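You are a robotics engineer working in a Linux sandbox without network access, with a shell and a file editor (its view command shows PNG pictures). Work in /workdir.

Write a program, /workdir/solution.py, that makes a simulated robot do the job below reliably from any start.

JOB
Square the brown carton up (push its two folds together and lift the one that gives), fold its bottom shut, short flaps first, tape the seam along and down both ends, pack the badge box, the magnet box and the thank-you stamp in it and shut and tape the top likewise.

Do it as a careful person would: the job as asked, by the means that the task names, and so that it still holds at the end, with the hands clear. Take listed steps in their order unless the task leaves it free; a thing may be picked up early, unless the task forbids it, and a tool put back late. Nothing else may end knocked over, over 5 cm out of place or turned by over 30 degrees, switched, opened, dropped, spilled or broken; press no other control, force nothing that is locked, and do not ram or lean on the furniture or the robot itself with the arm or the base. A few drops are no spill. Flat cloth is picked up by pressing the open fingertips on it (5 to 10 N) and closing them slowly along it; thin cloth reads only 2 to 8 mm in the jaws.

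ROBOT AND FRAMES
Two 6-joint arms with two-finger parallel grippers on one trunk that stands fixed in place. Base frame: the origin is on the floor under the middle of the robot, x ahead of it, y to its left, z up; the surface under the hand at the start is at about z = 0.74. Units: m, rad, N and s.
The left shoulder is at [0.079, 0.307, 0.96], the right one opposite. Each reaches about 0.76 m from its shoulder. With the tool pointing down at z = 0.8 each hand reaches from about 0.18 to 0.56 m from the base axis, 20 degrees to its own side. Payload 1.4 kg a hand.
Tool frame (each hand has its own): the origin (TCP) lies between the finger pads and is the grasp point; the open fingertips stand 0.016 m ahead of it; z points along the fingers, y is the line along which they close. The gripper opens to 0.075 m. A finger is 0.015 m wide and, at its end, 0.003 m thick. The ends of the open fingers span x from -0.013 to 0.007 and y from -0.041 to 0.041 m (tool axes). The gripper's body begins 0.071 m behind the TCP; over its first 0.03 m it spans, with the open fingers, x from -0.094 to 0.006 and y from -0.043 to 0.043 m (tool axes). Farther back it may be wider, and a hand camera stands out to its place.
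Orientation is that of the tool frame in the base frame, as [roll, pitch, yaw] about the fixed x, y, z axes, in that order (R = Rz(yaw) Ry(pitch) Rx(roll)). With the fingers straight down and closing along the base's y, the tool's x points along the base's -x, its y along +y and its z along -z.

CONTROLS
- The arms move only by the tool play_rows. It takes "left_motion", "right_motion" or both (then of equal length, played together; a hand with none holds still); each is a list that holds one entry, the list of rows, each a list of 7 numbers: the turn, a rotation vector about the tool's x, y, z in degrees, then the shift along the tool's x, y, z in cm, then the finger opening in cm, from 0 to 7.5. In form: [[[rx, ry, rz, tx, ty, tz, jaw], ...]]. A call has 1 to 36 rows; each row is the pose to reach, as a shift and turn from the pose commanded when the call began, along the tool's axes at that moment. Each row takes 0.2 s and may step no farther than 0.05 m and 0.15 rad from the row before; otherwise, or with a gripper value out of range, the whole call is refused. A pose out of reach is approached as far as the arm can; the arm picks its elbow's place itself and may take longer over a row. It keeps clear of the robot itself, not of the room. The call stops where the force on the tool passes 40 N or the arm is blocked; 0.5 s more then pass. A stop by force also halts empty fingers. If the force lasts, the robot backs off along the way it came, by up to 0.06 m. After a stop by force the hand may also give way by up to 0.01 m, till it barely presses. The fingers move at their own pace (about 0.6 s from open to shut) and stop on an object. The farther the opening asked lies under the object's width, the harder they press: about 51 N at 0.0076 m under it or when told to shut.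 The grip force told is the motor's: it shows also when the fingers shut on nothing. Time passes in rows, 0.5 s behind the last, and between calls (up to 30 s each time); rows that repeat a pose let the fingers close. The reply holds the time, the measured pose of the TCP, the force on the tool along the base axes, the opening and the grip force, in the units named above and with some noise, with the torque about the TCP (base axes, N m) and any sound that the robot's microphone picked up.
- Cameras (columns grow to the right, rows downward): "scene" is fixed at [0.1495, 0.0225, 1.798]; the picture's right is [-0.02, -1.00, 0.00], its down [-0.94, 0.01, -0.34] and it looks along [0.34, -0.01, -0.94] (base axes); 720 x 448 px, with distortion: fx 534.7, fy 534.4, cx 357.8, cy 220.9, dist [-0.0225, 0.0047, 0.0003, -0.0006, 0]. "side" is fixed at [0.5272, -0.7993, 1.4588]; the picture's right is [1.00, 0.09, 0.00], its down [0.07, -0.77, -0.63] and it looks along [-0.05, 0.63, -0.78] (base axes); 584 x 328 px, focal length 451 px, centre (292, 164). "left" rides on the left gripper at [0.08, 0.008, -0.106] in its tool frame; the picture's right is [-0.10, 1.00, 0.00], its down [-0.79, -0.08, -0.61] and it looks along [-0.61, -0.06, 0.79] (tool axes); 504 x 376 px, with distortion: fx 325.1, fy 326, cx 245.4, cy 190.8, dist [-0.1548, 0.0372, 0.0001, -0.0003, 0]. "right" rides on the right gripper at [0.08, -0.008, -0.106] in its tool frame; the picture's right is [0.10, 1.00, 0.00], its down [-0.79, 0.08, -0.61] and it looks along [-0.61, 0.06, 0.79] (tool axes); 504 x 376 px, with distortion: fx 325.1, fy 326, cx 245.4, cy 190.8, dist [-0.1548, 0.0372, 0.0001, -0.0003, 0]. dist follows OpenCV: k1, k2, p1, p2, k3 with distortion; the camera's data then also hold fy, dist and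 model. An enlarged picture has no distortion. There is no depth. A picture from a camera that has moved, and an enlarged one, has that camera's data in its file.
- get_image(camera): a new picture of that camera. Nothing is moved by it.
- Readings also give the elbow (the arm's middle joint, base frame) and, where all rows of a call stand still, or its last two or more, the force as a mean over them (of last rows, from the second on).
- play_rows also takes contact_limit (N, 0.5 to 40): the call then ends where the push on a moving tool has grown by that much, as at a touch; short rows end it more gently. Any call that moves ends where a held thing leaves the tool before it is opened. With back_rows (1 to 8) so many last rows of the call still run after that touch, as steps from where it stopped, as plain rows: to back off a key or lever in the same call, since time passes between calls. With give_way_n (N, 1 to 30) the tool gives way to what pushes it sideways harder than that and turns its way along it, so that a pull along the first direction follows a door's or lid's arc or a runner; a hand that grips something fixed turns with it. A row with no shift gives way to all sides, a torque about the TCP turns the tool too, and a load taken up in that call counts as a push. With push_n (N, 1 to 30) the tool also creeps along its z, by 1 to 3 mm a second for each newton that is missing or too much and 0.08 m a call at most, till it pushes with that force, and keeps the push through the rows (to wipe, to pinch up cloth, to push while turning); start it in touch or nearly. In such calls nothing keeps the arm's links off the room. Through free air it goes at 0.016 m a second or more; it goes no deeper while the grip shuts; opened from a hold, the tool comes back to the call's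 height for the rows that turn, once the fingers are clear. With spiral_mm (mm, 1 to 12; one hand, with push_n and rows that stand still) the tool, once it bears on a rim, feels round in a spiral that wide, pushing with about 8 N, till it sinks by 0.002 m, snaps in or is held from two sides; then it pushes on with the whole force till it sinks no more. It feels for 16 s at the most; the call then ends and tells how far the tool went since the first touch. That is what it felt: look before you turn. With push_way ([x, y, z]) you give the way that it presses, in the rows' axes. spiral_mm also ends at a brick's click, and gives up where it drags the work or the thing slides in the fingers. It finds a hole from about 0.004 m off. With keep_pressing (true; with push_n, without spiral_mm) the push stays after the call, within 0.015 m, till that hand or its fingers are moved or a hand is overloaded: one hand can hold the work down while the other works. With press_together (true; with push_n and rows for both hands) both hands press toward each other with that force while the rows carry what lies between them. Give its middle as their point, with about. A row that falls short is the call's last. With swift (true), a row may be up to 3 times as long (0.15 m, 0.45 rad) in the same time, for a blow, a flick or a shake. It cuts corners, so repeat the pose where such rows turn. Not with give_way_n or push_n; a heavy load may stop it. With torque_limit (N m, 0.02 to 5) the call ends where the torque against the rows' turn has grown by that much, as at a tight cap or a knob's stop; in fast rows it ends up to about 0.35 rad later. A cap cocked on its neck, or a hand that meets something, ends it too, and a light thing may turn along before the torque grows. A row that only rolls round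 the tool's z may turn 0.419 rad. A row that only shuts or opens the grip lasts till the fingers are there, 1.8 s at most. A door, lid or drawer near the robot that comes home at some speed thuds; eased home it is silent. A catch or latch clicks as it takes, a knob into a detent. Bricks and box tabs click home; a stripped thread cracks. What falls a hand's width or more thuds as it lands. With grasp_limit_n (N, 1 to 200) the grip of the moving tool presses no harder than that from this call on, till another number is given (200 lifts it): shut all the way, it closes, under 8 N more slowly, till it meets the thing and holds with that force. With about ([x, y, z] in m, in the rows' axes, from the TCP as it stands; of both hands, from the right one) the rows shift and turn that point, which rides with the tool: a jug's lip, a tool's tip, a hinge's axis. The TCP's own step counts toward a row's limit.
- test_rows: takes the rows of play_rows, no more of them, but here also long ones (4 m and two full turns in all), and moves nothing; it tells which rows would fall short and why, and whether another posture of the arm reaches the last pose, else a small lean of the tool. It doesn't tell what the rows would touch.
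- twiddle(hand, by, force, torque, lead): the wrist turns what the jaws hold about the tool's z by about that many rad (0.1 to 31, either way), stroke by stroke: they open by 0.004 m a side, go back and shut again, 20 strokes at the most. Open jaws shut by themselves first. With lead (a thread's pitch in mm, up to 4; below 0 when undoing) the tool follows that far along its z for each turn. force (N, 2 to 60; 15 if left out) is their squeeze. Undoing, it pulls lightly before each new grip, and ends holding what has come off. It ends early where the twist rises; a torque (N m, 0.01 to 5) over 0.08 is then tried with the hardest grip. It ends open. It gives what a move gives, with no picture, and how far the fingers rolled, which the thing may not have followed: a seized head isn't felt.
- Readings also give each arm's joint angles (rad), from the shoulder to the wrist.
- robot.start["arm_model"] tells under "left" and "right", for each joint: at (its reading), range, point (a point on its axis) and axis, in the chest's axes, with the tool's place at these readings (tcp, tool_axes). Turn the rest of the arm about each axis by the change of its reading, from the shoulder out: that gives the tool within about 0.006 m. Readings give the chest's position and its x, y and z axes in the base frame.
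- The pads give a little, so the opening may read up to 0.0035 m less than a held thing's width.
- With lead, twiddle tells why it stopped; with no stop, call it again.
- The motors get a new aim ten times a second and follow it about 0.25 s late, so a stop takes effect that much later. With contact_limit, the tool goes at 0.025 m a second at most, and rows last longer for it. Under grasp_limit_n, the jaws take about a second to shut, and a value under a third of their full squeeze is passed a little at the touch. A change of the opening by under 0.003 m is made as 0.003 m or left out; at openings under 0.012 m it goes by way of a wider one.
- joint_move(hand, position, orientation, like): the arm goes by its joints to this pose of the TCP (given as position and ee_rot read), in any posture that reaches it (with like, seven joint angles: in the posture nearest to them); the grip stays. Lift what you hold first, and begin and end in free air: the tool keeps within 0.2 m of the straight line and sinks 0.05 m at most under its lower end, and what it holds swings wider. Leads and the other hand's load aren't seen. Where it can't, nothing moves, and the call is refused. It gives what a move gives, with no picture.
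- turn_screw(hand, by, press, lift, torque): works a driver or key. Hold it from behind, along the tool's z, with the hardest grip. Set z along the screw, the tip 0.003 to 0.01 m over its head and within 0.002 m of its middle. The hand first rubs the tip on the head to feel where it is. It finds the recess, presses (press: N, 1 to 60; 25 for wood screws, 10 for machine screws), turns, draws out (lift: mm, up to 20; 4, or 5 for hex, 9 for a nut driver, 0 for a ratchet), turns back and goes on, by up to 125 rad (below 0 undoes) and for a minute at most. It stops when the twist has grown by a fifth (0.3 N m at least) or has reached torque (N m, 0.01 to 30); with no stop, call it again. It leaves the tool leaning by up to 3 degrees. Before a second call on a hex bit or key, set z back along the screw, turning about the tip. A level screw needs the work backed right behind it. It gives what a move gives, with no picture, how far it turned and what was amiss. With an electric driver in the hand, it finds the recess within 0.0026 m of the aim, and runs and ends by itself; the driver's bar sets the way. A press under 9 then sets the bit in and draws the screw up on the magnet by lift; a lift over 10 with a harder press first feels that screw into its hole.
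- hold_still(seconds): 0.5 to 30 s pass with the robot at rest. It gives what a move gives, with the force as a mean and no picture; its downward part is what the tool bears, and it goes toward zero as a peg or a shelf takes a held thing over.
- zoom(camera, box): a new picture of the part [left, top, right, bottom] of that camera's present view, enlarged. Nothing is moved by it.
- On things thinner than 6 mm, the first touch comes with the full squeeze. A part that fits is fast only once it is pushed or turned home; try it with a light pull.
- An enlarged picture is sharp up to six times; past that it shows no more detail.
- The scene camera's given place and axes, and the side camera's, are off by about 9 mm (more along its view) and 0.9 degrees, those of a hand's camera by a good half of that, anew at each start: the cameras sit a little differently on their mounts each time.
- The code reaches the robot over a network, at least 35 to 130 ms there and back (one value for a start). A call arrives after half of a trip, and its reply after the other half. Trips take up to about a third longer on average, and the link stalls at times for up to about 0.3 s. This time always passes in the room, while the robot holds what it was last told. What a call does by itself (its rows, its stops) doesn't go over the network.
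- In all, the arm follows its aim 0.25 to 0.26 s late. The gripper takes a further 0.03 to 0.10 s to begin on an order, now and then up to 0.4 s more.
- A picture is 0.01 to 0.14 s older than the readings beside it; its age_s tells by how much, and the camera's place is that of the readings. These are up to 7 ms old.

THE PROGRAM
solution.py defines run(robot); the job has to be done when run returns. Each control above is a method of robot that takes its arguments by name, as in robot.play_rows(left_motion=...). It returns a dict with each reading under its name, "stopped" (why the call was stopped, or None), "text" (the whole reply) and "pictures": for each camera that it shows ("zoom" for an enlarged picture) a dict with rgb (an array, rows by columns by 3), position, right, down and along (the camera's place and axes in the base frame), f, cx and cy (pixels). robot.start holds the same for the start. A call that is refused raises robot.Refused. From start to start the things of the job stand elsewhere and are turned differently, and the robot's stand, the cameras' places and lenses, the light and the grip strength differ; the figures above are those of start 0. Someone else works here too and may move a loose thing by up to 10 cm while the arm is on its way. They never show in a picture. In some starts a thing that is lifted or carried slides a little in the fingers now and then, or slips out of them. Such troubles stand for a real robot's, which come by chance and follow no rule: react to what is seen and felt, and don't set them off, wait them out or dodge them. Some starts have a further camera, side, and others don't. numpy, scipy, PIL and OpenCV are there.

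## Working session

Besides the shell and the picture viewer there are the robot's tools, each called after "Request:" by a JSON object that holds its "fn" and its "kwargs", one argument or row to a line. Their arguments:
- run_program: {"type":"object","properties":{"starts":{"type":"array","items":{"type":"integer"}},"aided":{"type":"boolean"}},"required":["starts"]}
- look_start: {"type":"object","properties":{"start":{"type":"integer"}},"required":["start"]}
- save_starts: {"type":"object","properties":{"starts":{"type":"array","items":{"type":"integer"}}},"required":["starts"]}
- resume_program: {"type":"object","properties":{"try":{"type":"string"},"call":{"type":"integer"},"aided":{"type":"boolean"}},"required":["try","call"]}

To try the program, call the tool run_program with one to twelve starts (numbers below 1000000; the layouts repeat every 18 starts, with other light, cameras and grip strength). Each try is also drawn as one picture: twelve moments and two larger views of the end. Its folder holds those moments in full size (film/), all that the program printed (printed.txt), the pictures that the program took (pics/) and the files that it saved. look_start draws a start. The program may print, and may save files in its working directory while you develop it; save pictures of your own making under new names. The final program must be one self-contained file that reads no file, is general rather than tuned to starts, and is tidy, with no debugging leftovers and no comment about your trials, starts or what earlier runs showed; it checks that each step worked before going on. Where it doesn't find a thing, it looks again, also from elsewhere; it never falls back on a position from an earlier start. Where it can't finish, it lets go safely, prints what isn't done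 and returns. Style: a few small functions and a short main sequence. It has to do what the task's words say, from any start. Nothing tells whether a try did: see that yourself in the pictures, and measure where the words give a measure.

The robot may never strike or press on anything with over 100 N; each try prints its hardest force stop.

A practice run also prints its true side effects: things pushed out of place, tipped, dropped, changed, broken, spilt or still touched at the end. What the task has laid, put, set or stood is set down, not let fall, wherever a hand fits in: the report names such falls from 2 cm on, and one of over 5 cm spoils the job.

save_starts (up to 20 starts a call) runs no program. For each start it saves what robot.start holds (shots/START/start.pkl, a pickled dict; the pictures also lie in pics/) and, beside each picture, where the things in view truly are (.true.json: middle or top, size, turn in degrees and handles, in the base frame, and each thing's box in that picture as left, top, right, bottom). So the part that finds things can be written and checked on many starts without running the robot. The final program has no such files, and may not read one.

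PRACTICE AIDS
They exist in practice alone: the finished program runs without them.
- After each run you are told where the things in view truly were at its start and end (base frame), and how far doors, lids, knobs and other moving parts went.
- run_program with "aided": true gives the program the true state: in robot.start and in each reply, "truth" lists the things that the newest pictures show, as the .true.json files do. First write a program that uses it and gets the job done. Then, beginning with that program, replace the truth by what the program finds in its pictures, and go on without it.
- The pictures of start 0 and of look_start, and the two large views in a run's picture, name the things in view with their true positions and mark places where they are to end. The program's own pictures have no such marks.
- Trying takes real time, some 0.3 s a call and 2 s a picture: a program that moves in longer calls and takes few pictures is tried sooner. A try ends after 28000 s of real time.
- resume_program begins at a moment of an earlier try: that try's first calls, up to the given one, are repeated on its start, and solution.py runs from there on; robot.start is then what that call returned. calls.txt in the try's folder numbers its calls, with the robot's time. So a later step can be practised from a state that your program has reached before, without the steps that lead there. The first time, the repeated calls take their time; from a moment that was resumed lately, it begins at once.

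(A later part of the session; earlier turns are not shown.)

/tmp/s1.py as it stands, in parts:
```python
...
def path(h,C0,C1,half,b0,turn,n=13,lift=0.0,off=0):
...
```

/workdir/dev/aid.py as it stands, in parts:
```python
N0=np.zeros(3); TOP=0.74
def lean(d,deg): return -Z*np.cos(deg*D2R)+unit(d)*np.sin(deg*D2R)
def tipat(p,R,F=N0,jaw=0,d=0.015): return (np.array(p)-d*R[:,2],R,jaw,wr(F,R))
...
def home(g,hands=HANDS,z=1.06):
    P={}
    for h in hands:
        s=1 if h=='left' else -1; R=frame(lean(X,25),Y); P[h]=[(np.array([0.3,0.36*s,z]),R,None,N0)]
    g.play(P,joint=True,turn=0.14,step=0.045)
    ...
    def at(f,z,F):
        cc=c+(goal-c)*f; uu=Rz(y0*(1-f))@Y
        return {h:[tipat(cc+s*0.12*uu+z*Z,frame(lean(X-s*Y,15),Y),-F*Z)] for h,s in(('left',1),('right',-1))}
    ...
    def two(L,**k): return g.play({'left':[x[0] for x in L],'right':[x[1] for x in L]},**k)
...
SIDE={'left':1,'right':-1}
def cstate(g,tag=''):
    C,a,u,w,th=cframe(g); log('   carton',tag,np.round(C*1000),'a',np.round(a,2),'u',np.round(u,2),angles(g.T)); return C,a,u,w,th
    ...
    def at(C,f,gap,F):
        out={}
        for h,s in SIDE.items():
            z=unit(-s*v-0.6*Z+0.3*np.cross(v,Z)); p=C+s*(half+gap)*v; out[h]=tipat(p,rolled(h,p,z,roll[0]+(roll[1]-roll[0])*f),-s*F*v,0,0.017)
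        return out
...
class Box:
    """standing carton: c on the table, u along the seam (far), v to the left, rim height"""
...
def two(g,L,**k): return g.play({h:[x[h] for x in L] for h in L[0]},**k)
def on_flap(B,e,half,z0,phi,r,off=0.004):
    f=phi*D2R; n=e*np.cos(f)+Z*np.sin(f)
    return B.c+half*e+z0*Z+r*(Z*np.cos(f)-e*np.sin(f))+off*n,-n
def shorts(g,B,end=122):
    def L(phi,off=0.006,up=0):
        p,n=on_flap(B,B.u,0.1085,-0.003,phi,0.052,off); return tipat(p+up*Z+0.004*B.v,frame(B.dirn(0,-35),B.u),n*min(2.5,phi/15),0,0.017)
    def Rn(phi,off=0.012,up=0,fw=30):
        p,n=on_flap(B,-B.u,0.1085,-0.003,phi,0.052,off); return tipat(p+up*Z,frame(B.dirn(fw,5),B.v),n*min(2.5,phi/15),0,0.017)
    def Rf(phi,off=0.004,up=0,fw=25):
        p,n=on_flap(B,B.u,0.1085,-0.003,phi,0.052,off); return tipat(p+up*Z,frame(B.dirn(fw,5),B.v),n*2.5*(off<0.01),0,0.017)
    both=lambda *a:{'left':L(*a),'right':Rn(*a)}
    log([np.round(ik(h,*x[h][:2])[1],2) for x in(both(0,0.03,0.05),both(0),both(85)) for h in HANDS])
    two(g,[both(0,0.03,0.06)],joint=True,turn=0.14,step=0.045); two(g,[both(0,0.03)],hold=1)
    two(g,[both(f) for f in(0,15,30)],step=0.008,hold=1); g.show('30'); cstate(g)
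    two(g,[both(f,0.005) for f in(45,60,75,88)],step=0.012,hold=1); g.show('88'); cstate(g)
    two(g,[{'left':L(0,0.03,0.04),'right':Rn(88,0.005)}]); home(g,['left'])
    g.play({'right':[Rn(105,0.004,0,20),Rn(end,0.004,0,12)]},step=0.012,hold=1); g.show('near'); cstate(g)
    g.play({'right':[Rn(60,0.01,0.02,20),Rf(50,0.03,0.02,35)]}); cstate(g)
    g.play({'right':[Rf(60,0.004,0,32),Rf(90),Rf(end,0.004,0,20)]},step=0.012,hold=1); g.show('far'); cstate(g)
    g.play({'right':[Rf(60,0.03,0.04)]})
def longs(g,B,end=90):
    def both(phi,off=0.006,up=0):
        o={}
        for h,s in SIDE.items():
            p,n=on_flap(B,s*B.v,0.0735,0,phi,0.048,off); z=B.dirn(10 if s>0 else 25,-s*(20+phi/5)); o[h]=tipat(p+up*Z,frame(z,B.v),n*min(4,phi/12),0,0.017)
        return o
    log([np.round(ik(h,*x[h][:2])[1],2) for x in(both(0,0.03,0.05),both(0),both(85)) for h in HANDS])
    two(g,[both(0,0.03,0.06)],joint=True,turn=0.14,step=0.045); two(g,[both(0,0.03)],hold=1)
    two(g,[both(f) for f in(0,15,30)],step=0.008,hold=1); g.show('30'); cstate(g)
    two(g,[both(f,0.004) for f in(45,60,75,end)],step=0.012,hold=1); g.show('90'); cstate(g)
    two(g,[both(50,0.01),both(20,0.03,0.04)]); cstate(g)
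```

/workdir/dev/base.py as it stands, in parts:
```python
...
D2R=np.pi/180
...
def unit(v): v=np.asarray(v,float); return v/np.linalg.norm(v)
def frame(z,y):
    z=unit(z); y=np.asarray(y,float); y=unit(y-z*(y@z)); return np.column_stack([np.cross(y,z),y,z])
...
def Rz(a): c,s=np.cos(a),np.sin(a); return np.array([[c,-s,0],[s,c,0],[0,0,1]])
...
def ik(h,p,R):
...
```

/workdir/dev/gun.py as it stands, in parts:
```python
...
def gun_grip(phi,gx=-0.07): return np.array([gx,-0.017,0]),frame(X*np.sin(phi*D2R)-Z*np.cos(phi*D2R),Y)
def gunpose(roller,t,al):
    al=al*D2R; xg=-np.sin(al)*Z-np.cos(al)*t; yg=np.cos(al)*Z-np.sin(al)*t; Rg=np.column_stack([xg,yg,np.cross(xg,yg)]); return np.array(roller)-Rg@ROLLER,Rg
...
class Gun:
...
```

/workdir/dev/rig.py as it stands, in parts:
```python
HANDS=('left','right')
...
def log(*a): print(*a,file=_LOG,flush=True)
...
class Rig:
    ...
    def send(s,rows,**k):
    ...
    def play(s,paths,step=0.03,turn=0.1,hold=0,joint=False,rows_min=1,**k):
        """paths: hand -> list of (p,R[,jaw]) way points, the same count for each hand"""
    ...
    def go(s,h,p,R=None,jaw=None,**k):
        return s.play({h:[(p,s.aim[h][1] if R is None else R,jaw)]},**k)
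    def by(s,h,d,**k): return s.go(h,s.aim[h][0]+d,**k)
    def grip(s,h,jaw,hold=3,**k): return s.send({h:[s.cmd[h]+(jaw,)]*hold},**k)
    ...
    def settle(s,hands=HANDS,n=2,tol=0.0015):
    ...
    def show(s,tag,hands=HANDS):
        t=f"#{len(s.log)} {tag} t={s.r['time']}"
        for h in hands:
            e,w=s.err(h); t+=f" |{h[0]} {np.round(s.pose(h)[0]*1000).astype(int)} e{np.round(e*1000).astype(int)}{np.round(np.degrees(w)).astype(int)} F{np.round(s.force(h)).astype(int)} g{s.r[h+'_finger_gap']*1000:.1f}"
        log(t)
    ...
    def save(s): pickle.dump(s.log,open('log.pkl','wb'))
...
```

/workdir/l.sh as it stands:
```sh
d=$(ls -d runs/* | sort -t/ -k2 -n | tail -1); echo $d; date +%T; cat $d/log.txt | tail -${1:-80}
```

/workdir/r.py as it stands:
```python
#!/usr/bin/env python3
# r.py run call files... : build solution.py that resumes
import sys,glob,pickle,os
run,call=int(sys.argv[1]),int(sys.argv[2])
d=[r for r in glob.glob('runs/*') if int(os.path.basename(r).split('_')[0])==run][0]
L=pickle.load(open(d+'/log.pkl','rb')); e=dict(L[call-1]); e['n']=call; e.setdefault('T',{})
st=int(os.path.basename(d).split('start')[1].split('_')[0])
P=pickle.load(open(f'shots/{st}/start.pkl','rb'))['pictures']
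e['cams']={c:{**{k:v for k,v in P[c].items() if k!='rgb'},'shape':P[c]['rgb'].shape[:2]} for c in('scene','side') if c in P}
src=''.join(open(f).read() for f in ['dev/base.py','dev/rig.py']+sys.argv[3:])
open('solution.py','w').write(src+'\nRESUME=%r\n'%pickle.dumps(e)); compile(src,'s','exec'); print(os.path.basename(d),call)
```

View /workdir/v/m.png

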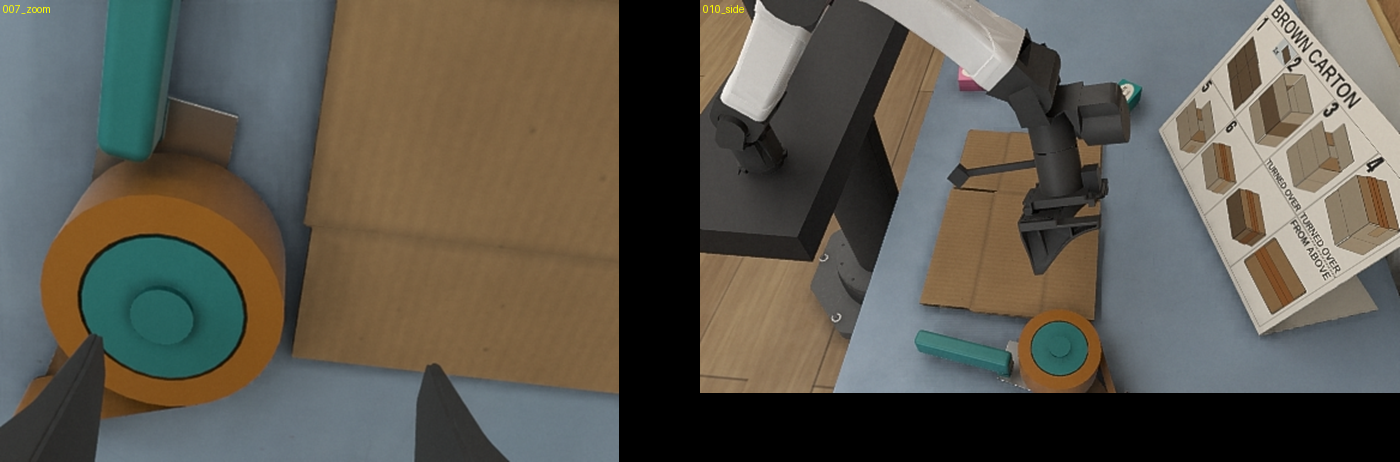

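```bash
cd /workdir && python3 - <<'E'
s=open('dev/aid.py').read()
i=s.index('def shorts('); j=s.index('def longs(')
s=s[:i]+'''def shorts(g,B,tau=0.33):
    def both(d,z,dv,jaw=5.5,k=1):
        o={}
        for h,s in SIDE.items():
            e=s*B.u; r=np.hypot(d,z); F=k*tau/r*(-e*z-Z*d)/r*min(1,max(0,np.arctan2(d,z)/0.5))
            p=B.c+e*(0.1085-d+0.029)+(z-0.003)*Z+s*dv*B.v; R=frame(-Z,-B.u*s*1.0) 
            R=max((frame(-Z,t*B.u) for t in(1,-1)),key=lambda R:s*R[:,0]@B.v); o[h]=tipat(p,R,F,jaw,0.016)
        return o
    log([np.round(ik(h,*x[h][:2])[1],2) for x in(both(-0.02,0.09,0),both(-0.02,0.058,0),both(0.04,-0.03,0.03)) for h in HANDS])
    def st(t): g.show(t); cstate(g)
    return both,st
'''+s[j:]
open('dev/aid.py','w').write(s)
E
cat > /tmp/t.py <<'E'
import sys; sys.path.insert(0,'dev')
from base import *
for az in(0,12,24,35):
  u=Rz(az*D2R)@X; v=np.cross(Z,u); c=np.array([0.38,0.033,0.917])
  for fw in (0,15,25,35):
   out=[]
   for h,s in(('left',1),('right',-1)):
    for d,z in((-0.02,0.09),(-0.02,0.058),(0.04,0.0),(0.04,-0.035)):
        p=c+s*u*(0.1085-d+0.029)+z*Z; best=None
        zz=unit(-Z+np.tan(fw*D2R)*(-s*v))
        R=max((frame(zz,t*u) for t in(1,-1)),key=lambda R:s*R[:,0]@v)
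        out.append(ik(h,p-0.016*zz,R)[1])
   print(az,fw,np.round(out,2))
E
python3 /tmp/t.py
```

```text
0 0 [-2.23 -1.94 -0.56 -0.3  -0.16  0.01  0.17  0.31]
0 15 [-1.68 -1.37  0.05  0.25  0.22  0.35  0.52  0.65]
0 25 [-1.29 -0.97  0.31  0.45  0.44  0.57  0.73  0.87]
0 35 [-0.89 -0.57  0.5   0.63  0.66  0.79  0.95  1.07]
12 0 [-2.01 -1.71 -0.44 -0.18 -0.06  0.09  0.24  0.37]
12 15 [-1.31 -0.99  0.21  0.37  0.21  0.34  0.49  0.62]
12 25 [-0.81 -0.48  0.47  0.6   0.37  0.5   0.65  0.79]
12 35 [-0.28  0.05  0.69  0.82  0.53  0.66  0.81  0.95]
24 0 [-1.71 -1.4  -0.25 -0.1  -0.    0.13  0.28  0.41]
24 15 [-0.88 -0.54  0.33  0.47  0.16  0.29  0.44  0.58]
24 25 [-0.28  0.07  0.6   0.73  0.25  0.38  0.54  0.67]
24 35 [0.29 0.46 0.85 0.97 0.34 0.47 0.62 0.76]
35 0 [-1.37 -1.05 -0.22  0.06  0.02  0.16  0.31  0.44]
35 15 [-0.44 -0.13  0.42  0.55  0.09  0.22  0.39  0.52]
35 25 [0.14 0.33 0.69 0.82 0.12 0.25 0.41 0.55]
35 35 [0.49 0.63 0.96 1.09 0.13 0.25 0.42 0.55]
```

```bash
cd /workdir && python3 - <<'E'
s=open('dev/aid.py').read()
i=s.index('def shorts('); j=s.index('def longs(')
s=s[:i]+'''def shorts(g,B,tau=0.33):
    def both(d,z,dv=0,ln=33,jaw=5.5,k=1):
        o={}
        for h,s in SIDE.items():
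            e=s*B.u; r=np.hypot(d,z); F=k*tau/r*(-e*z-Z*d)/r*min(1,max(0,np.arctan2(d,z)/0.5))
            p=B.c+e*(0.1085-d+0.029)+(z-0.003)*Z+s*dv*B.v
            R=max((frame(lean(-s*B.v,ln),t*B.u) for t in(1,-1)),key=lambda R:s*R[:,0]@B.v); o[h]=tipat(p,R,F,jaw,0.016)
        return o
    def st(t): g.show(t); cstate(g)
    two(g,[both(-0.025,0.10,0,40)],joint=True,turn=0.14,step=0.045); two(g,[both(-0.025,0.055,0,36)],hold=1)
    two(g,[both(-0.003,0.055),both(0.02,0.052)],step=0.008,hold=1); st('20')
    two(g,[both(0.035,0.04,0.003,30),both(0.04,0.02,0.006,27)],step=0.008,hold=1); st('63')
    two(g,[both(0.04,0.0,0.01,25)],step=0.008,hold=1); st('90')
    two(g,[both(0.036,-0.026,0.012,24)],step=0.008,hold=1); st('126')
    for j in(3.5,2.0,1.0):
        two(g,[both(0.036+(5.5-j)/400,-0.026,0.012,24,j,0.5)],hold=4); st(f'jaw {j}')
    two(g,[both(0.036,-0.026,0.012,24,5.5,0.5)],hold=3); two(g,[both(0.036,0.03,0.006,28,5.5,0)],hold=3); st('out')
    two(g,[both(0.02,0.10,0,40,5.5,0)],hold=1); home(g); st('home')
'''+s[j:]
open('dev/aid.py','w').write(s)
E
cat > dev/e16.py <<'E'
def run(robot):
    g=Rig(robot); B=Box(g,0.917); shorts(g,B); g.save()
E
./r.py 34 79 dev/gun.py dev/aid.py dev/e16.py
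```

```text
034_start1 79
```

Request:
{"fn": "resume_program", "kwargs": {
  "try": "034_start1",
  "call": 79,
  "aided": true
}}

```text
start 1: the program ran to its end; ended at 159 s after 33 calls; force stops 0; side effects: none; picture: runs/037_start1/film.png
truly, at the start (base frame, m): brown carton middle [0.357, -0.127, 0.742], turned -89.0 degrees; badge box middle [0.262, 0.081, 0.755], turned 151.0 degrees; brown carton inside top [0.312, -0.127, 0.818], turned -89.0 degrees; magnet box middle [0.373, 0.115, 0.757], turned -135.0 degrees; thank-you stamp middle [0.578, -0.041, 0.752], turned -154.0 degrees; brown carton back wall middle [0.358, -0.277, 0.751], turned to 178.0 degrees (shut 90.0, open 0.0); brown carton back bottom flap middle [0.269, -0.277, 0.751], turned to 0.0 degrees (shut 90.0, open 0.0); brown carton front bottom flap middle [0.268, -0.128, 0.742], turned to 0.0 degrees (shut 90.0, open 0.0); brown carton left wall middle [0.356, -0.092, 0.748], turned to 2.0 degrees (shut 90.0, open 0.0); brown carton back top flap middle [0.447, -0.276, 0.751], turned to 0.0 degrees (shut 90.0, open 0.0); brown carton left bottom flap middle [0.271, -0.092, 0.748], turned to 0.0 degrees (shut 90.0, open 0.0); brown carton front top flap middle [0.445, -0.126, 0.742], turned to 0.0 degrees (shut 90.0, open 0.0); brown carton left top flap middle [0.441, -0.091, 0.748], turned to 0.0 degrees (shut 90.0, open 0.0); teal tape gun middle [0.479, -0.595, 0.769], turned 20.0 degrees
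truly, at the end (base frame, m): brown carton middle [0.335, 0.098, 0.866], turned -154.0 degrees; badge box middle [0.294, 0.38, 0.755], turned 180.0 degrees; brown carton inside top [0.368, 0.029, 0.911], turned -154.0 degrees; magnet box middle [0.38, 0.38, 0.757], turned -179.0 degrees; thank-you stamp middle [0.46, 0.373, 0.752], turned 176.0 degrees; brown carton front bottom flap middle [0.335, 0.098, 0.955], turned to -0.7 degrees (shut 90.0, open 0.0); brown carton back bottom flap middle [0.397, -0.048, 0.955], turned to -6.7 degrees (shut 90.0, open 0.0); brown carton left bottom flap middle [0.432, 0.061, 0.903], turned to 106.0 degrees (shut 90.0, open 0.0); brown carton left wall middle [0.466, 0.075, 0.866], turned to 87.3 degrees (shut 90.0, open 0.0); brown carton front top flap middle [0.335, 0.098, 0.778], turned to -0.0 degrees (shut 90.0, open 0.0); brown carton back wall middle [0.395, -0.044, 0.866], turned to 92.7 degrees (shut 90.0, open 0.0); brown carton right bottom flap middle [0.298, -0.007, 0.902], turned to 106.4 degrees (shut 90.0, open 0.0); brown carton right wall middle [0.264, -0.021, 0.866], turned to 87.3 degrees (shut 90.0, open 0.0); teal tape gun middle [0.479, -0.595, 0.769], turned 20.0 degrees; brown carton left top flap middle [0.466, 0.075, 0.782], turned to 0.3 degrees (shut 90.0, open 0.0); brown carton back top flap middle [0.395, -0.043, 0.778], turned to 0.5 degrees (shut 90.0, open 0.0)
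truly, parts that move: brown carton back wall turns from 90 (shut) to 0 (open) degrees: 178 at the start, 86.2 to 178 on the way, 92.7 at the end; brown carton back bottom flap turns from 90 (shut) to 0 (open) degrees: 0 at the start, -6.7 to 0 on the way, -6.7 at the end; brown carton front bottom flap turns from 90 (shut) to 0 (open) degrees: 0 at the start, -0.7 to 0.3 on the way, -0.7 at the end; brown carton left wall turns from 90 (shut) to 0 (open) degrees: 2 at the start, 2 to 93.8 on the way, 87.3 at the end; brown carton back top flap turns from 90 (shut) to 0 (open) degrees: 0 at the start, 0 to 0.5 on the way, 0.5 at the end; brown carton left bottom flap turns from 90 (shut) to 0 (open) degrees: 0 at the start, 0 to 171.6 on the way, 106 at the end; brown carton front top flap turns from 90 (shut) to 0 (open) degrees: 0 at the start, -0.1 to 1.4 on the way, -0 at the end; brown carton left top flap turns from 90 (shut) to 0 (open) degrees: 0 at the start, 0 to 0.3 on the way, 0.3 at the end
```

```bash
cd /workdir && ./l.sh
```

```text
runs/037_start1
00:39:09
   carton  [368.  33. 866.] a [-0. -0. -1.] u [0.91 0.41 0.  ] bB=-6 fB=0 lB=0 rB=-0 bT=0 fT=1 lT=0 rT=-0 bW=87 lW=93 rW=93
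#84 20 t=139.5 |l [478  95 975] e[ 5  6 -4][1 0 1] F[9 1 2] g54.2 |r [259 -23 978] e[-6  0 -1][-1  1  0] F[-7 -2  0] g54.2
   carton  [363.  34. 866.] a [-0. -0. -1.] u [0.91 0.43 0.  ] bB=-6 fB=0 lB=13 rB=20 bT=0 fT=1 lT=0 rT=-0 bW=86 lW=94 rW=94
#87 63 t=141.6 |l [447  82 938] e[ -5  -3 -11][-1  2  0] F[3 1 5] g54.6 |r [289 -13 942] e[ 4  6 -7][1 0 0] F[-3  0  3] g54.2
   carton  [363.  32. 866.] a [-0. -0. -1.] u [0.89 0.47 0.  ] bB=-6 fB=-1 lB=82 rB=77 bT=-0 fT=-0 lT=0 rT=-0 bW=89 lW=91 rW=91
#90 90 t=143.1 |l [444  88 915] e[ -6   0 -13][0 3 0] F[ 1 -2  6] g55.0 |r [288 -16 922] e[ 2  6 -7][1 0 0] F[0 1 7] g54.6
   carton  [361.  33. 866.] a [-0. -0. -1.] u [0.87 0.5  0.  ] bB=-6 fB=-1 lB=114 rB=99 bT=0 fT=0 lT=0 rT=-0 bW=93 lW=87 rW=87
#93 126 t=144.8 |l [457  98 894] e[ 3  7 -8][2 0 1] F[-2 -1  4] g55.0 |r [277 -26 896] e[-7 -1 -6][-1  2  1] F[3 2 7] g54.6
   carton  [360.  32. 866.] a [-0. -0. -1.] u [0.86 0.51 0.  ] bB=-6 fB=-1 lB=149 rB=133 bT=0 fT=-0 lT=0 rT=-0 bW=93 lW=87 rW=87
#96 jaw 3.5 t=146.6 |l [451  94 894] e[ 2  4 -9][1 1 1] F[ 1 -1  2] g35.1 |r [282 -27 896] e[-6 -4 -7][-2  1  0] F[-1 -1  1] g34.7
   carton  [361.  32. 866.] a [-0. -0. -1.] u [0.86 0.51 0.  ] bB=-6 fB=-1 lB=154 rB=142 bT=0 fT=-0 lT=0 rT=-0 bW=94 lW=86 rW=86
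#99 jaw 2.0 t=148.8 |l [451  92 895] e[ 6  4 -8][1 0 1] F[ 3 -2  1] g20.3 |r [282 -27 896] e[-9 -5 -6][-2  2  1] F[-2 -1  1] g20.7
   carton  [365.  32. 866.] a [-0. -0. -1.] u [0.87 0.49 0.  ] bB=-6 fB=-1 lB=159 rB=154 bT=0 fT=-0 lT=0 rT=-0 bW=96 lW=84 rW=84
  !! 102 stopped stopped in row 3 (left hand): the held thing left the tool; the commanded pose is now the measured one
#102 jaw 1.0 t=150.3 |l [454  93 894] e[0 0 0][0 0 0] F[ 4 -1  1] g13.3 |r [279 -29 896] e[0 0 0][0 0 0] F[-4 -3  1] g10.1
   carton  [366.  30. 866.] a [-0. -0. -1.] u [0.87 0.5  0.  ] bB=-6 fB=-1 lB=172 rB=170 bT=0 fT=-0 lT=0 rT=-0 bW=98 lW=82 rW=82
#106 out t=153.3 |l [454  85 959] e[-1 -2  1][0 0 0] F[-1  0 -1] g54.6 |r [282 -18 961] e[1 2 3][0 0 0] F[ 0  1 -1] g54.2
   carton  [364.  27. 866.] a [-0. -0. -1.] u [0.9  0.44 0.  ] bB=-7 fB=-1 lB=106 rB=106 bT=0 fT=-0 lT=0 rT=-0 bW=93 lW=87 rW=87
#110 home t=158.7 |l [ 299  359 1064] e[-1 -1  3][ 0 -1 -1] F[2 0 2] g54.6 |r [ 300 -359 1061] e[0 1 1][0 0 1] F[1 0 2] g54.2
   carton  [364.  27. 866.] a [-0. -0. -1.] u [0.9  0.44 0.  ] bB=-7 fB=-1 lB=106 rB=106 bT=0 fT=-0 lT=0 rT=-0 bW=93 lW=87 rW=87
```

```bash
cd /workdir && cat > /tmp/t.py <<'E'
import sys; sys.path.insert(0,'dev')
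from base import *
exec(open('dev/gun.py').read())
u=Rz(26*D2R)@X; v=np.cross(Z,u); c=np.array([0.365,0.03,0.917])
def lean(d,deg): return -Z*np.cos(deg*D2R)+unit(d)*np.sin(deg*D2R)
for ang in(30,45,60):
  for ln in(30,45,55):
    d=Rz(-ang*D2R)@u; y=np.cross(Z,d); R=frame(lean(d,ln),y)
    print(ang,ln,[np.round(ik('left',c+uu*u-0.016*R[:,2],R)[1],2) for uu in(-0.06,-0.03,0,0.03)],np.round(ik('left',c-0.016*R[:,2],R)[0],2))
for phi in(30,40,50):
  p,R=gun_grip(phi)
  for al in(10,25,35,45,55,70,90):
    o=[]
    for uu,z in((0.125,-0.05),(0.125,0.01),(0,0.012),(-0.12,0.01),(-0.125,-0.06)):
        cc,Rg=gunpose(c+uu*u+z*Z,-u,al); o.append(ik('right',cc+Rg@p,Rg@R)[1])
    print(phi,al,np.round(o,2))
E
python3 /tmp/t.py
```

```text
30 30 [np.float64(0.75), np.float64(0.78), np.float64(0.8), np.float64(0.82)] [0.81 0.27 1.74 0.73 1.92 0.67]
30 45 [np.float64(0.89), np.float64(0.94), np.float64(0.99), np.float64(1.03)] [0.9  0.14 2.01 0.4  2.12 0.66]
30 55 [np.float64(0.73), np.float64(0.78), np.float64(0.84), np.float64(0.88)] [0.96 0.08 2.18 0.15 2.26 0.62]
45 30 [np.float64(0.87), np.float64(0.89), np.float64(0.9), np.float64(0.91)] [0.78 0.22 1.81 0.63 1.79 0.4 ]
45 45 [np.float64(0.91), np.float64(0.92), np.float64(0.93), np.float64(0.96)] [0.84 0.06 2.12 0.25 1.92 0.38]
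45 55 [np.float64(0.74), np.float64(0.73), np.float64(0.74), np.float64(0.76)] [ 0.89 -0.01  2.31 -0.04  2.02  0.34]
60 30 [np.float64(0.95), np.float64(0.95), np.float64(0.95), np.float64(0.95)] [0.74 0.2  1.84 0.58 1.65 0.13]
60 45 [np.float64(0.83), np.float64(0.85), np.float64(0.88), np.float64(0.92)] [0.77 0.02 2.18 0.17 1.69 0.12]
60 55 [np.float64(0.63), np.float64(0.65), np.float64(0.67), np.float64(0.71)] [ 0.78 -0.06  2.38 -0.13  1.72  0.11]
30 10 [ 0.25  0.48  0.06 -0.33 -1.49]
30 25 [ 0.48  0.48  0.39  0.22 -0.06]
30 35 [0.48 0.48 0.48 0.42 0.13]
30 45 [0.48 0.48 0.48 0.47 0.34]
30 55 [0.48 0.48 0.48 0.48 0.48]
30 70 [ 0.33 -0.27  0.39  0.41  0.48]
30 90 [-1.81 -2.33 -0.41  0.02  0.31]
40 10 [ 0.19  0.41 -0.01 -0.58 -1.45]
40 25 [ 0.47  0.47  0.36  0.11 -0.2 ]
40 35 [0.47 0.47 0.46 0.42 0.17]
40 45 [0.47 0.47 0.46 0.43 0.37]
40 55 [0.47 0.47 0.46 0.43 0.43]
40 70 [ 0.28 -0.37  0.34  0.36  0.44]
40 90 [-2.01 -2.58 -0.51 -0.05  0.24]
50 10 [ 0.15  0.32 -0.05 -0.51 -1.2 ]
50 25 [ 0.45  0.45  0.35  0.03 -0.31]
50 35 [0.44 0.44 0.4  0.28 0.16]
50 45 [0.43 0.43 0.4  0.31 0.31]
50 55 [0.43 0.43 0.4  0.34 0.33]
50 70 [ 0.2  -0.51  0.27  0.3   0.37]
50 90 [-2.23 -2.83 -0.81 -0.14  0.17]
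```

```bash
cd /workdir && python3 - <<'E'
s=open('dev/aid.py').read()
j=s.index('def longs(')
s=s[:j]+'''def fing(p,R,F=N0,jaw=0,side=0):
    o=R@[-0.004,side*(jaw/200+0.002),0.015]; F=np.array(F,float); return (np.array(p)-o,R,jaw,np.r_[F,np.cross(o,F)])
def hold_frame(B,ang=45,ln=45,roll=0):
    d=Rz(-ang*D2R)@B.u; return frame(lean(d,ln),np.cross(Z,d))@Rz(roll*D2R)
def longs(g,B,u0=-0.03,tau=0.33):
    RL=hold_frame(B); d=Rz(65*D2R)@B.u; RR=frame(lean(d,45),np.cross(Z,d))
    def both(phi,off=0.004,up=0,du=0,r=0.055):
        o={}
        for h,s in SIDE.items():
            p,n=on_flap(B,s*B.v,0.0735,0,phi,r,off); F=n*tau/r*min(1,phi/30)
            o[h]=fing(p+up*Z+(u0-0.021)*B.u,RL,F,6.0,-1) if s>0 else fing(p+up*Z+(u0-0.021+du)*B.u,RR,F)
        return o
    def st(t): g.show(t); cstate(g)
    two(g,[both(0,0.025,0.05)],joint=True,turn=0.14,step=0.045); two(g,[both(0,0.025)],hold=1)
    two(g,[both(f) for f in(0,15,30)],step=0.008,hold=1); st('30')
    two(g,[both(45),both(60)],step=0.012,hold=1); st('60')
    two(g,[both(75,du=0.03),both(90,du=0.07)],step=0.012,hold=1); st('90')
    g.play({'left':[fing(B.at(u0,0.05,0.004),hold_frame(B,roll=10),-9*Z,6.0,1),fing(B.at(u0+0.021,0.021,0.004),hold_frame(B,roll=10),-8*Z,6.0,1),fing(B.at(u0,0,0.004),RL,-16*Z,6.0)]},step=0.012,hold=1); st('slid')
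    g.by('right',0.06*Z-0.04*B.v); g.push['right']=np.zeros(6); home(g,['right']); st('held')
def take_gun(g,phi=40):
    G=g.T['teal tape gun']; c=np.array(G['centre']); Rg=Rz(G['yaw']*D2R); p,R=gun_grip(phi); P=c+Rg@p; RR=Rg@R
    g.play({'right':[(P+0.12*Z-0.03*RR[:,2],RR,6,N0)]},joint=True,turn=0.14,step=0.045); g.go('right',P+0.04*Z); g.go('right',P,step=0.01,hold=1); g.settle(['right'])
    g.grip('right',0,hold=4); gun=Gun(g,phi); g.by('right',0.08*Z,step=0.02); g.by('right',0.15*Z); g.mem['gun']=(P,RR); return gun
'''
open('dev/aid.py','w').write(s)
E
cat > dev/e17.py <<'E'
def run(robot):
    g=Rig(robot)
    g.play({h:[(g.aim[h][0],g.aim[h][1],5.5)] for h in HANDS},hold=2)
    g.play({h:[(g.aim[h][0]+0.06*Z,g.aim[h][1],5.5,N0)] for h in HANDS}); home(g)
    B=Box(g,0.917); longs(g,B); g.save()
E
./r.py 37 98 dev/gun.py dev/aid.py dev/e17.py
```

```text
037_start1 98
```

Request:
{"fn": "resume_program", "kwargs": {
  "try": "037_start1",
  "call": 98,
  "aided": true
}}

```text
start 1: the program ran to its end; ended at 176 s after 23 calls; force stops 0; side effects: none; picture: runs/038_start1/film.png
truly, at the start (base frame, m): brown carton middle [0.357, -0.127, 0.742], turned -89.0 degrees; badge box middle [0.262, 0.081, 0.755], turned 151.0 degrees; brown carton inside top [0.312, -0.127, 0.818], turned -89.0 degrees; magnet box middle [0.373, 0.115, 0.757], turned -135.0 degrees; thank-you stamp middle [0.578, -0.041, 0.752], turned -154.0 degrees; brown carton back wall middle [0.358, -0.277, 0.751], turned to 178.0 degrees (shut 90.0, open 0.0); brown carton back bottom flap middle [0.269, -0.277, 0.751], turned to 0.0 degrees (shut 90.0, open 0.0); brown carton front bottom flap middle [0.268, -0.128, 0.742], turned to 0.0 degrees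 (shut 90.0, open 0.0); brown carton left wall middle [0.356, -0.092, 0.748], turned to 2.0 degrees (shut 90.0, open 0.0); brown carton back top flap middle [0.447, -0.276, 0.751], turned to 0.0 degrees (shut 90.0, open 0.0); brown carton left bottom flap middle [0.271, -0.092, 0.748], turned to 0.0 degrees (shut 90.0, open 0.0); brown carton front top flap middle [0.445, -0.126, 0.742], turned to 0.0 degrees (shut 90.0, open 0.0); brown carton left top flap middle [0.441, -0.091, 0.748], turned to 0.0 degrees (shut 90.0, open 0.0); teal tape gun middle [0.479, -0.595, 0.769], turned 20.0 degrees
truly, at the end (base frame, m): brown carton middle [0.369, -0.051, 0.866], turned -93.0 degrees; badge box middle [0.294, 0.38, 0.755], turned 180.0 degrees; brown carton inside top [0.445, -0.055, 0.911], turned -93.0 degrees; magnet box middle [0.38, 0.38, 0.757], turned -179.0 degrees; thank-you stamp middle [0.46, 0.373, 0.752], turned 176.0 degrees; brown carton front bottom flap middle [0.373, -0.052, 0.955], turned to 6.6 degrees (shut 90.0, open 0.0); brown carton front top flap middle [0.364, -0.051, 0.778], turned to -7.8 degrees (shut 90.0, open 0.0); brown carton left bottom flap middle [0.448, 0.017, 0.917], turned to 84.2 degrees (shut 90.0, open 0.0); brown carton left wall middle [0.451, 0.055, 0.866], turned to 88.3 degrees (shut 90.0, open 0.0); brown carton right bottom flap middle [0.442, -0.131, 0.919], turned to 80.3 degrees (shut 90.0, open 0.0); brown carton right wall middle [0.44, -0.169, 0.866], turned to 88.3 degrees (shut 90.0, open 0.0); brown carton left top flap middle [0.451, 0.055, 0.781], turned to -0.0 degrees (shut 90.0, open 0.0); brown carton right top flap middle [0.44, -0.168, 0.781], turned to 0.7 degrees (shut 90.0, open 0.0); brown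 carton back wall middle [0.522, -0.063, 0.866], turned to 91.7 degrees (shut 90.0, open 0.0); brown carton back bottom flap middle [0.518, -0.063, 0.955], turned to 6.0 degrees (shut 90.0, open 0.0); brown carton back top flap middle [0.521, -0.063, 0.778], turned to 1.7 degrees (shut 90.0, open 0.0)
truly, parts that move: brown carton back wall turns from 90 (shut) to 0 (open) degrees: 178 at the start, 86.2 to 178 on the way, 91.7 at the end; brown carton back bottom flap turns from 90 (shut) to 0 (open) degrees: 0 at the start, -8.6 to 22.2 on the way, 6 at the end; brown carton front bottom flap turns from 90 (shut) to 0 (open) degrees: 0 at the start, -1.2 to 21.7 on the way, 6.6 at the end; brown carton left wall turns from 90 (shut) to 0 (open) degrees: 2 at the start, 2 to 93.8 on the way, 88.3 at the end; brown carton back top flap turns from 90 (shut) to 0 (open) degrees: 0 at the start, 0 to 8.8 on the way, 1.7 at the end; brown carton left bottom flap turns from 90 (shut) to 0 (open) degrees: 0 at the start, 0 to 154.3 on the way, 84.2 at the end; brown carton front top flap turns from 90 (shut) to 0 (open) degrees: 0 at the start, -21.4 to 1.4 on the way, -7.8 at the end; brown carton left top flap turns from 90 (shut) to 0 (open) degrees: 0 at the start, 0 to 0.3 on the way, -0 at the end
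```

```bash
cd /workdir && ./l.sh; ./m.py -k scene -c 3 -w 520 -s -6
```

```text
runs/038_start1
00:41:35
   carton  [372. -38. 866.] a [-0. -0. -1.] u [0.62 0.79 0.  ] bB=-9 fB=-1 lB=84 rB=87 bT=0 fT=0 lT=0 rT=-0 bW=93 lW=87 rW=87
  ?? unreachable right [ 0.4238 -0.1508  0.9798] [ 0.1771  0.6487  1.0463  1.7286  0.8274 -1.9753]
  ?? unreachable right [ 0.4073 -0.1379  0.9798] [ 0.2166  0.5688  1.1715  1.6479  0.8171 -1.9232]
  ?? unreachable right [ 0.3959 -0.129   0.9789] [ 0.2453  0.5188  1.2502  1.5929  0.8105 -1.8849]
  ?? unreachable right [ 0.3852 -0.1206  0.9744] [ 0.2594  0.4959  1.2928  1.5599  0.8075 -1.8658]
#106 30 t=163.1 |l [278 -11 977] e[-6  7  3][ 2  0 -1] F[-9  8  6] g59.7 |r [ 409 -126  969] e[23 -5 -6][ 1 -5 -1] F[11 -6  3] g0.0
   carton  [378. -40. 866.] a [-0. -0. -1.] u [0.63 0.78 0.  ] bB=14 fB=15 lB=85 rB=79 bT=1 fT=-1 lT=0 rT=-0 bW=90 lW=90 rW=90
#109 60 t=164.9 |l [276  -5 954] e[-25  26  -2][ 8  5 -3] F[-10   8  12] g59.3 |r [ 411 -129  947] e[ 43 -21  -9][ -3 -10  -1] F[11 -8  4] g0.0
   carton  [378. -39. 866.] a [-0. -0. -1.] u [0.63 0.78 0.  ] bB=13 fB=17 lB=85 rB=79 bT=1 fT=-0 lT=0 rT=-0 bW=90 lW=90 rW=90
#112 90 t=167.2 |l [281  -2 935] e[-27  34   7][ 9  5 -2] F[-11   8  20] g59.3 |r [454 -82 928] e[ 50 -36  -1][ -4 -10  -4] F[  5 -11   6] g0.0
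   carton  [388. -26. 866.] a [-0. -0. -1.] u [0.49 0.87 0.  ] bB=17 fB=18 lB=85 rB=80 bT=1 fT=-9 lT=0 rT=-0 bW=90 lW=90 rW=90
#115 slid t=169.7 |l [292 -32 932] e[-48  31   3][10  8 -6] F[-12   4  24] g59.3 |r [471 -69 926] e[ 67 -23  -2][ -2 -14  -3] F[ 7 -8  3] g0.0
   carton  [396. -32. 864.] a [ 0.02 -0.01 -1.  ] u [ 0.24  0.97 -0.  ] bB=22 fB=17 lB=85 rB=82 bT=9 fT=-21 lT=0 rT=-0 bW=90 lW=90 rW=90
  ?? unreachable right [ 0.4354 -0.071   0.9888] [ 0.3512  0.7838  0.7706  1.7061  0.7925 -1.7395]
#119 held t=176.0 |l [306 -44 880] e[-33  19 -49][ 5 11 -2] F[0 0 1] g60.1 |r [ 298 -358 1060] e[-2  2  0][0 0 1] F[2 0 2] g0.0
   carton  [445. -57. 866.] a [-0. -0. -1.] u [0.04 1.   0.  ] bB=6 fB=7 lB=84 rB=80 bT=2 fT=-8 lT=-0 rT=1 bW=92 lW=88 rW=88
runs/038_start1 6 (1560, 686)
```

View /workdir/v/m.png

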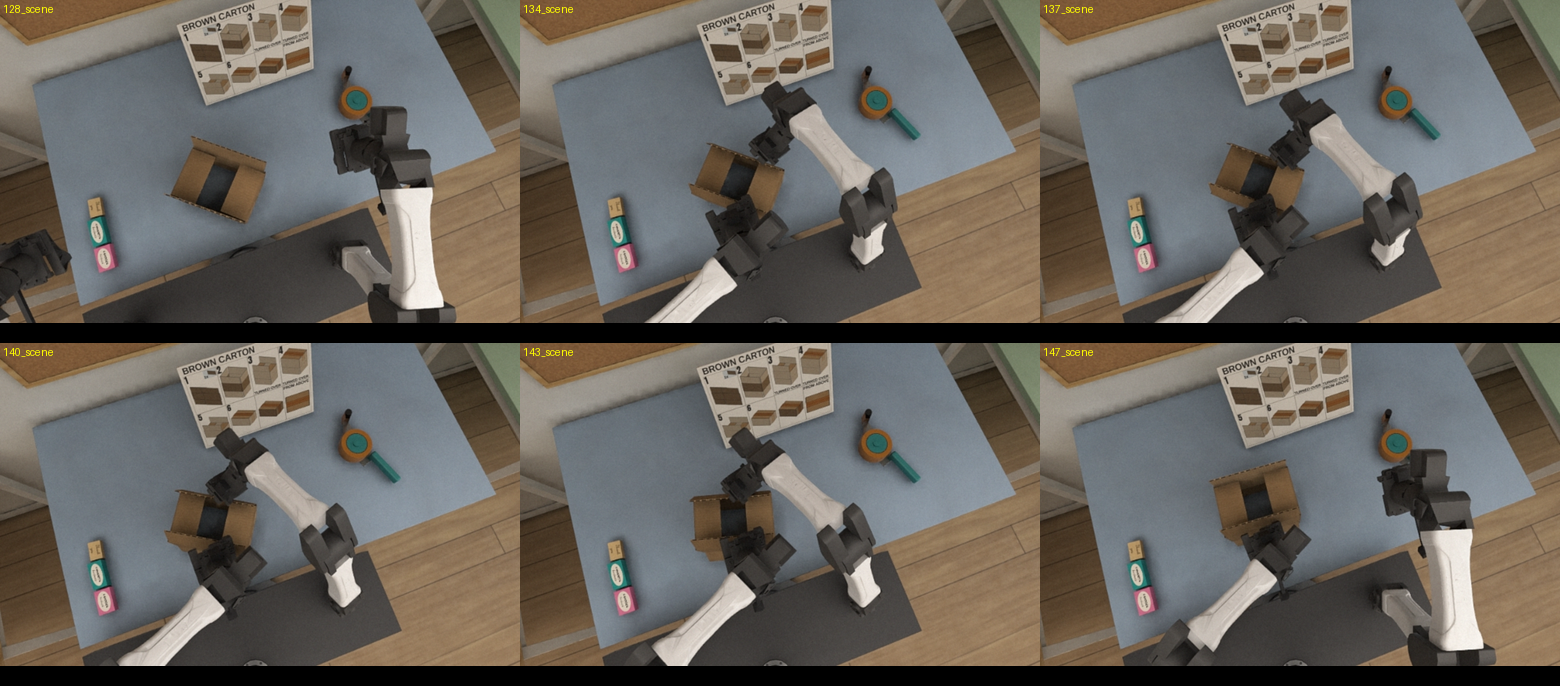

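```bash
cd /workdir && python3 - <<'E'
s=open('dev/aid.py').read()
i=s.index("    two(g,[both(-0.003,0.055),both(0.02,0.052)]"); j=s.index('def fing(')
s=s[:i]+'''    two(g,[both(-0.003,0.055),both(0.02,0.052),both(0.035,0.04,0.003,30),both(0.04,0.02,0.006,27),both(0.04,0.0,0.01,25),both(0.036,-0.026,0.012,24)],step=0.01,hold=1); st('126')
    two(g,[both(0.044,-0.026,0.012,24,5.5,0.5)]); g.send({h:[g.cmd[h]+(1.7,)]*5 for h in HANDS}); st('squeezed')
    g.send({h:[g.cmd[h]+(5.5,)]*4 for h in HANDS}); two(g,[both(0.036,0.03,0.006,28,5.5,0),both(0.02,0.10,0,40,5.5,0)],hold=1); st('out')
'''+s[j:]
open('dev/aid.py','w').write(s)
E
cat > dev/e17.py <<'E'
def run(robot):
    g=Rig(robot); shorts(g,Box(g,0.917)); B=Box(g,0.917); longs(g,B); g.save()
E
./r.py 34 79 dev/gun.py dev/aid.py dev/e17.py
```

```text
034_start1 79
```

Request:
{"fn": "resume_program", "kwargs": {
  "try": "034_start1",
  "call": 79,
  "aided": true
}}

```text
start 1: the program ran to its end; ended at 165 s after 35 calls; force stops 0; side effects: order carton back bottom is still touched; order carton front bottom is still touched; picture: runs/039_start1/film.png
truly, at the start (base frame, m): brown carton middle [0.357, -0.127, 0.742], turned -89.0 degrees; badge box middle [0.262, 0.081, 0.755], turned 151.0 degrees; brown carton inside top [0.312, -0.127, 0.818], turned -89.0 degrees; magnet box middle [0.373, 0.115, 0.757], turned -135.0 degrees; thank-you stamp middle [0.578, -0.041, 0.752], turned -154.0 degrees; brown carton back wall middle [0.358, -0.277, 0.751], turned to 178.0 degrees (shut 90.0, open 0.0); brown carton back bottom flap middle [0.269, -0.277, 0.751], turned to 0.0 degrees (shut 90.0, open 0.0); brown carton front bottom flap middle [0.268, -0.128, 0.742],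 turned to 0.0 degrees (shut 90.0, open 0.0); brown carton left wall middle [0.356, -0.092, 0.748], turned to 2.0 degrees (shut 90.0, open 0.0); brown carton back top flap middle [0.447, -0.276, 0.751], turned to 0.0 degrees (shut 90.0, open 0.0); brown carton left bottom flap middle [0.271, -0.092, 0.748], turned to 0.0 degrees (shut 90.0, open 0.0); brown carton front top flap middle [0.445, -0.126, 0.742], turned to 0.0 degrees (shut 90.0, open 0.0); brown carton left top flap middle [0.441, -0.091, 0.748], turned to 0.0 degrees (shut 90.0, open 0.0); teal tape gun middle [0.479, -0.595, 0.769], turned 20.0 degrees
truly, at the end (base frame, m): brown carton middle [0.361, 0.093, 0.866], turned -155.0 degrees; badge box middle [0.294, 0.38, 0.755], turned 180.0 degrees; brown carton inside top [0.394, 0.024, 0.911], turned -155.0 degrees; magnet box middle [0.38, 0.38, 0.757], turned -179.0 degrees; thank-you stamp middle [0.46, 0.373, 0.752], turned 176.0 degrees; brown carton right bottom flap middle [0.328, -0.006, 0.913], turned to 90.3 degrees (shut 90.0, open 0.0); brown carton front bottom flap middle [0.378, 0.059, 0.917], turned to 90.3 degrees (shut 90.0, open 0.0); brown carton back bottom flap middle [0.412, -0.01, 0.916], turned to 90.3 degrees (shut 90.0, open 0.0); brown carton right wall middle [0.294, -0.023, 0.866], turned to 90.8 degrees (shut 90.0, open 0.0); brown carton left bottom flap middle [0.462, 0.055, 0.913], turned to 90.3 degrees (shut 90.0, open 0.0); brown carton back wall middle [0.429, -0.045, 0.866], turned to 89.2 degrees (shut 90.0, open 0.0); brown carton right top flap middle [0.293, -0.023, 0.781], turned to -0.0 degrees (shut 90.0, open 0.0); brown carton front top flap middle [0.361, 0.095, 0.778], turned to -1.5 degrees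 (shut 90.0, open 0.0); brown carton left wall middle [0.496, 0.072, 0.866], turned to 90.8 degrees (shut 90.0, open 0.0); brown carton back top flap middle [0.426, -0.04, 0.777], turned to 8.2 degrees (shut 90.0, open 0.0); brown carton left top flap middle [0.496, 0.072, 0.781], turned to 0.3 degrees (shut 90.0, open 0.0)
truly, parts that move: brown carton back wall turns from 90 (shut) to 0 (open) degrees: 178 at the start, 87 to 178 on the way, 89.2 at the end; brown carton back bottom flap turns from 90 (shut) to 0 (open) degrees: 0 at the start, -6.1 to 90.3 on the way, 90.3 at the end; brown carton front bottom flap turns from 90 (shut) to 0 (open) degrees: 0 at the start, -0.2 to 90.3 on the way, 90.3 at the end; brown carton left wall turns from 90 (shut) to 0 (open) degrees: 2 at the start, 2 to 93 on the way, 90.8 at the end; brown carton back top flap turns from 90 (shut) to 0 (open) degrees: 0 at the start, 0 to 12 on the way, 8.2 at the end; brown carton left bottom flap turns from 90 (shut) to 0 (open) degrees: 0 at the start, 0 to 161.4 on the way, 90.3 at the end; brown carton front top flap turns from 90 (shut) to 0 (open) degrees: 0 at the start, -9.5 to 1.4 on the way, -1.5 at the end; brown carton left top flap turns from 90 (shut) to 0 (open) degrees: 0 at the start, 0 to 0.3 on the way, 0.3 at the end
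```

```bash
cd /workdir && ./l.sh; ./m.py -k scene -c 3 -w 520 -s -6
```

```text
runs/039_start1
00:43:25
   carton  [368.  33. 866.] a [-0. -0. -1.] u [0.91 0.41 0.  ] bB=-6 fB=0 lB=0 rB=-0 bT=0 fT=1 lT=0 rT=-0 bW=87 lW=93 rW=93
#84 126 t=141.5 |l [458  97 893] e[  4   6 -10][2 0 1] F[-1 -2  4] g55.0 |r [276 -28 896] e[-7 -2 -7][-1  2  1] F[3 3 5] g54.6
   carton  [361.  30. 866.] a [-0. -0. -1.] u [0.87 0.5  0.  ] bB=-6 fB=-0 lB=151 rB=135 bT=1 fT=-0 lT=0 rT=-0 bW=93 lW=87 rW=87
  !! 88 stopped stopped in row 3 (right hand): the held thing left the tool; the commanded pose is now the measured one
#88 squeezed t=144.2 |l [452  92 892] e[0 0 0][0 0 0] F[ 3 -1  1] g17.5 |r [282 -27 900] e[0 0 0][0 0 0] F[-2 -1  1] g17.2
   carton  [368.  30. 866.] a [-0. -0. -1.] u [0.88 0.48 0.  ] bB=-6 fB=0 lB=161 rB=158 bT=1 fT=0 lT=0 rT=-0 bW=94 lW=86 rW=86
#92 out t=147.9 |l [ 470   90 1025] e[-2 -1 -2][0 0 0] F[-1  0 -1] g55.4 |r [ 266  -25 1026] e[ 1 -1  0][0 0 0] F[-1  0 -2] g55.0
   carton  [376.  33. 866.] a [-0. -0. -1.] u [0.9  0.44 0.  ] bB=-6 fB=0 lB=98 rB=99 bT=1 fT=0 lT=0 rT=-0 bW=93 lW=87 rW=87
   carton  [376.  33. 866.] a [-0. -0. -1.] u [0.9  0.44 0.  ] bB=-6 fB=0 lB=98 rB=99 bT=1 fT=0 lT=0 rT=-0 bW=93 lW=87 rW=87
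#99 30 t=153.8 |l [303  98 971] e[-3  8 -3][2 1 0] F[-6  9  6] g60.1 |r [356 -59 968] e[  3 -12  -6][-2  0 -1] F[ 4 -7  3] g0.0
   carton  [377.  30. 866.] a [-0. -0. -1.] u [0.92 0.4  0.  ] bB=21 fB=22 lB=93 rB=92 bT=1 fT=-1 lT=0 rT=-0 bW=93 lW=87 rW=87
#102 60 t=155.6 |l [310  78 952] e[-5  9 -4][3 1 0] F[-4  5 11] g60.1 |r [349 -41 953] e[  6 -13  -3][-2  0 -1] F[ 3 -8  8] g0.0
   carton  [378.  30. 866.] a [-0. -0. -1.] u [0.92 0.39 0.  ] bB=52 fB=74 lB=93 rB=92 bT=1 fT=-1 lT=0 rT=-0 bW=93 lW=87 rW=87
#105 90 t=157.9 |l [322  65 939] e[ 3  4 11][ 0 -2  1] F[-6  5 18] g60.1 |r [389  -6 930] e[-12 -17   1][-3  3 -2] F[-5 -7 11] g0.0
   carton  [396.  24. 866.] a [-0. -0. -1.] u [0.9  0.44 0.  ] bB=90 fB=90 lB=90 rB=90 bT=9 fT=-10 lT=0 rT=-0 bW=89 lW=91 rW=91
#108 slid t=160.4 |l [331  13 938] e[ -5 -11  10][-1 -1 -3] F[-2 -2 15] g60.5 |r [400  11 928] e[-1 -1  0][0 1 0] F[-1  2  6] g0.0
   carton  [398.  19. 865.] a [-0.    0.01 -1.  ] u [0.9  0.44 0.  ] bB=90 fB=90 lB=90 rB=90 bT=12 fT=-5 lT=0 rT=-0 bW=89 lW=91 rW=91
#112 held t=164.7 |l [330  17 938] e[-6 -7 10][-1  0 -2] F[-3  0 18] g59.7 |r [ 300 -359 1062] e[0 1 2][ 0 -1  1] F[ 1 -2  1] g0.0
   carton  [395.  24. 866.] a [-0. -0. -1.] u [0.9  0.44 0.  ] bB=90 fB=90 lB=90 rB=90 bT=8 fT=-2 lT=0 rT=-0 bW=89 lW=91 rW=91
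runs/039_start1 6 (1560, 686)
```

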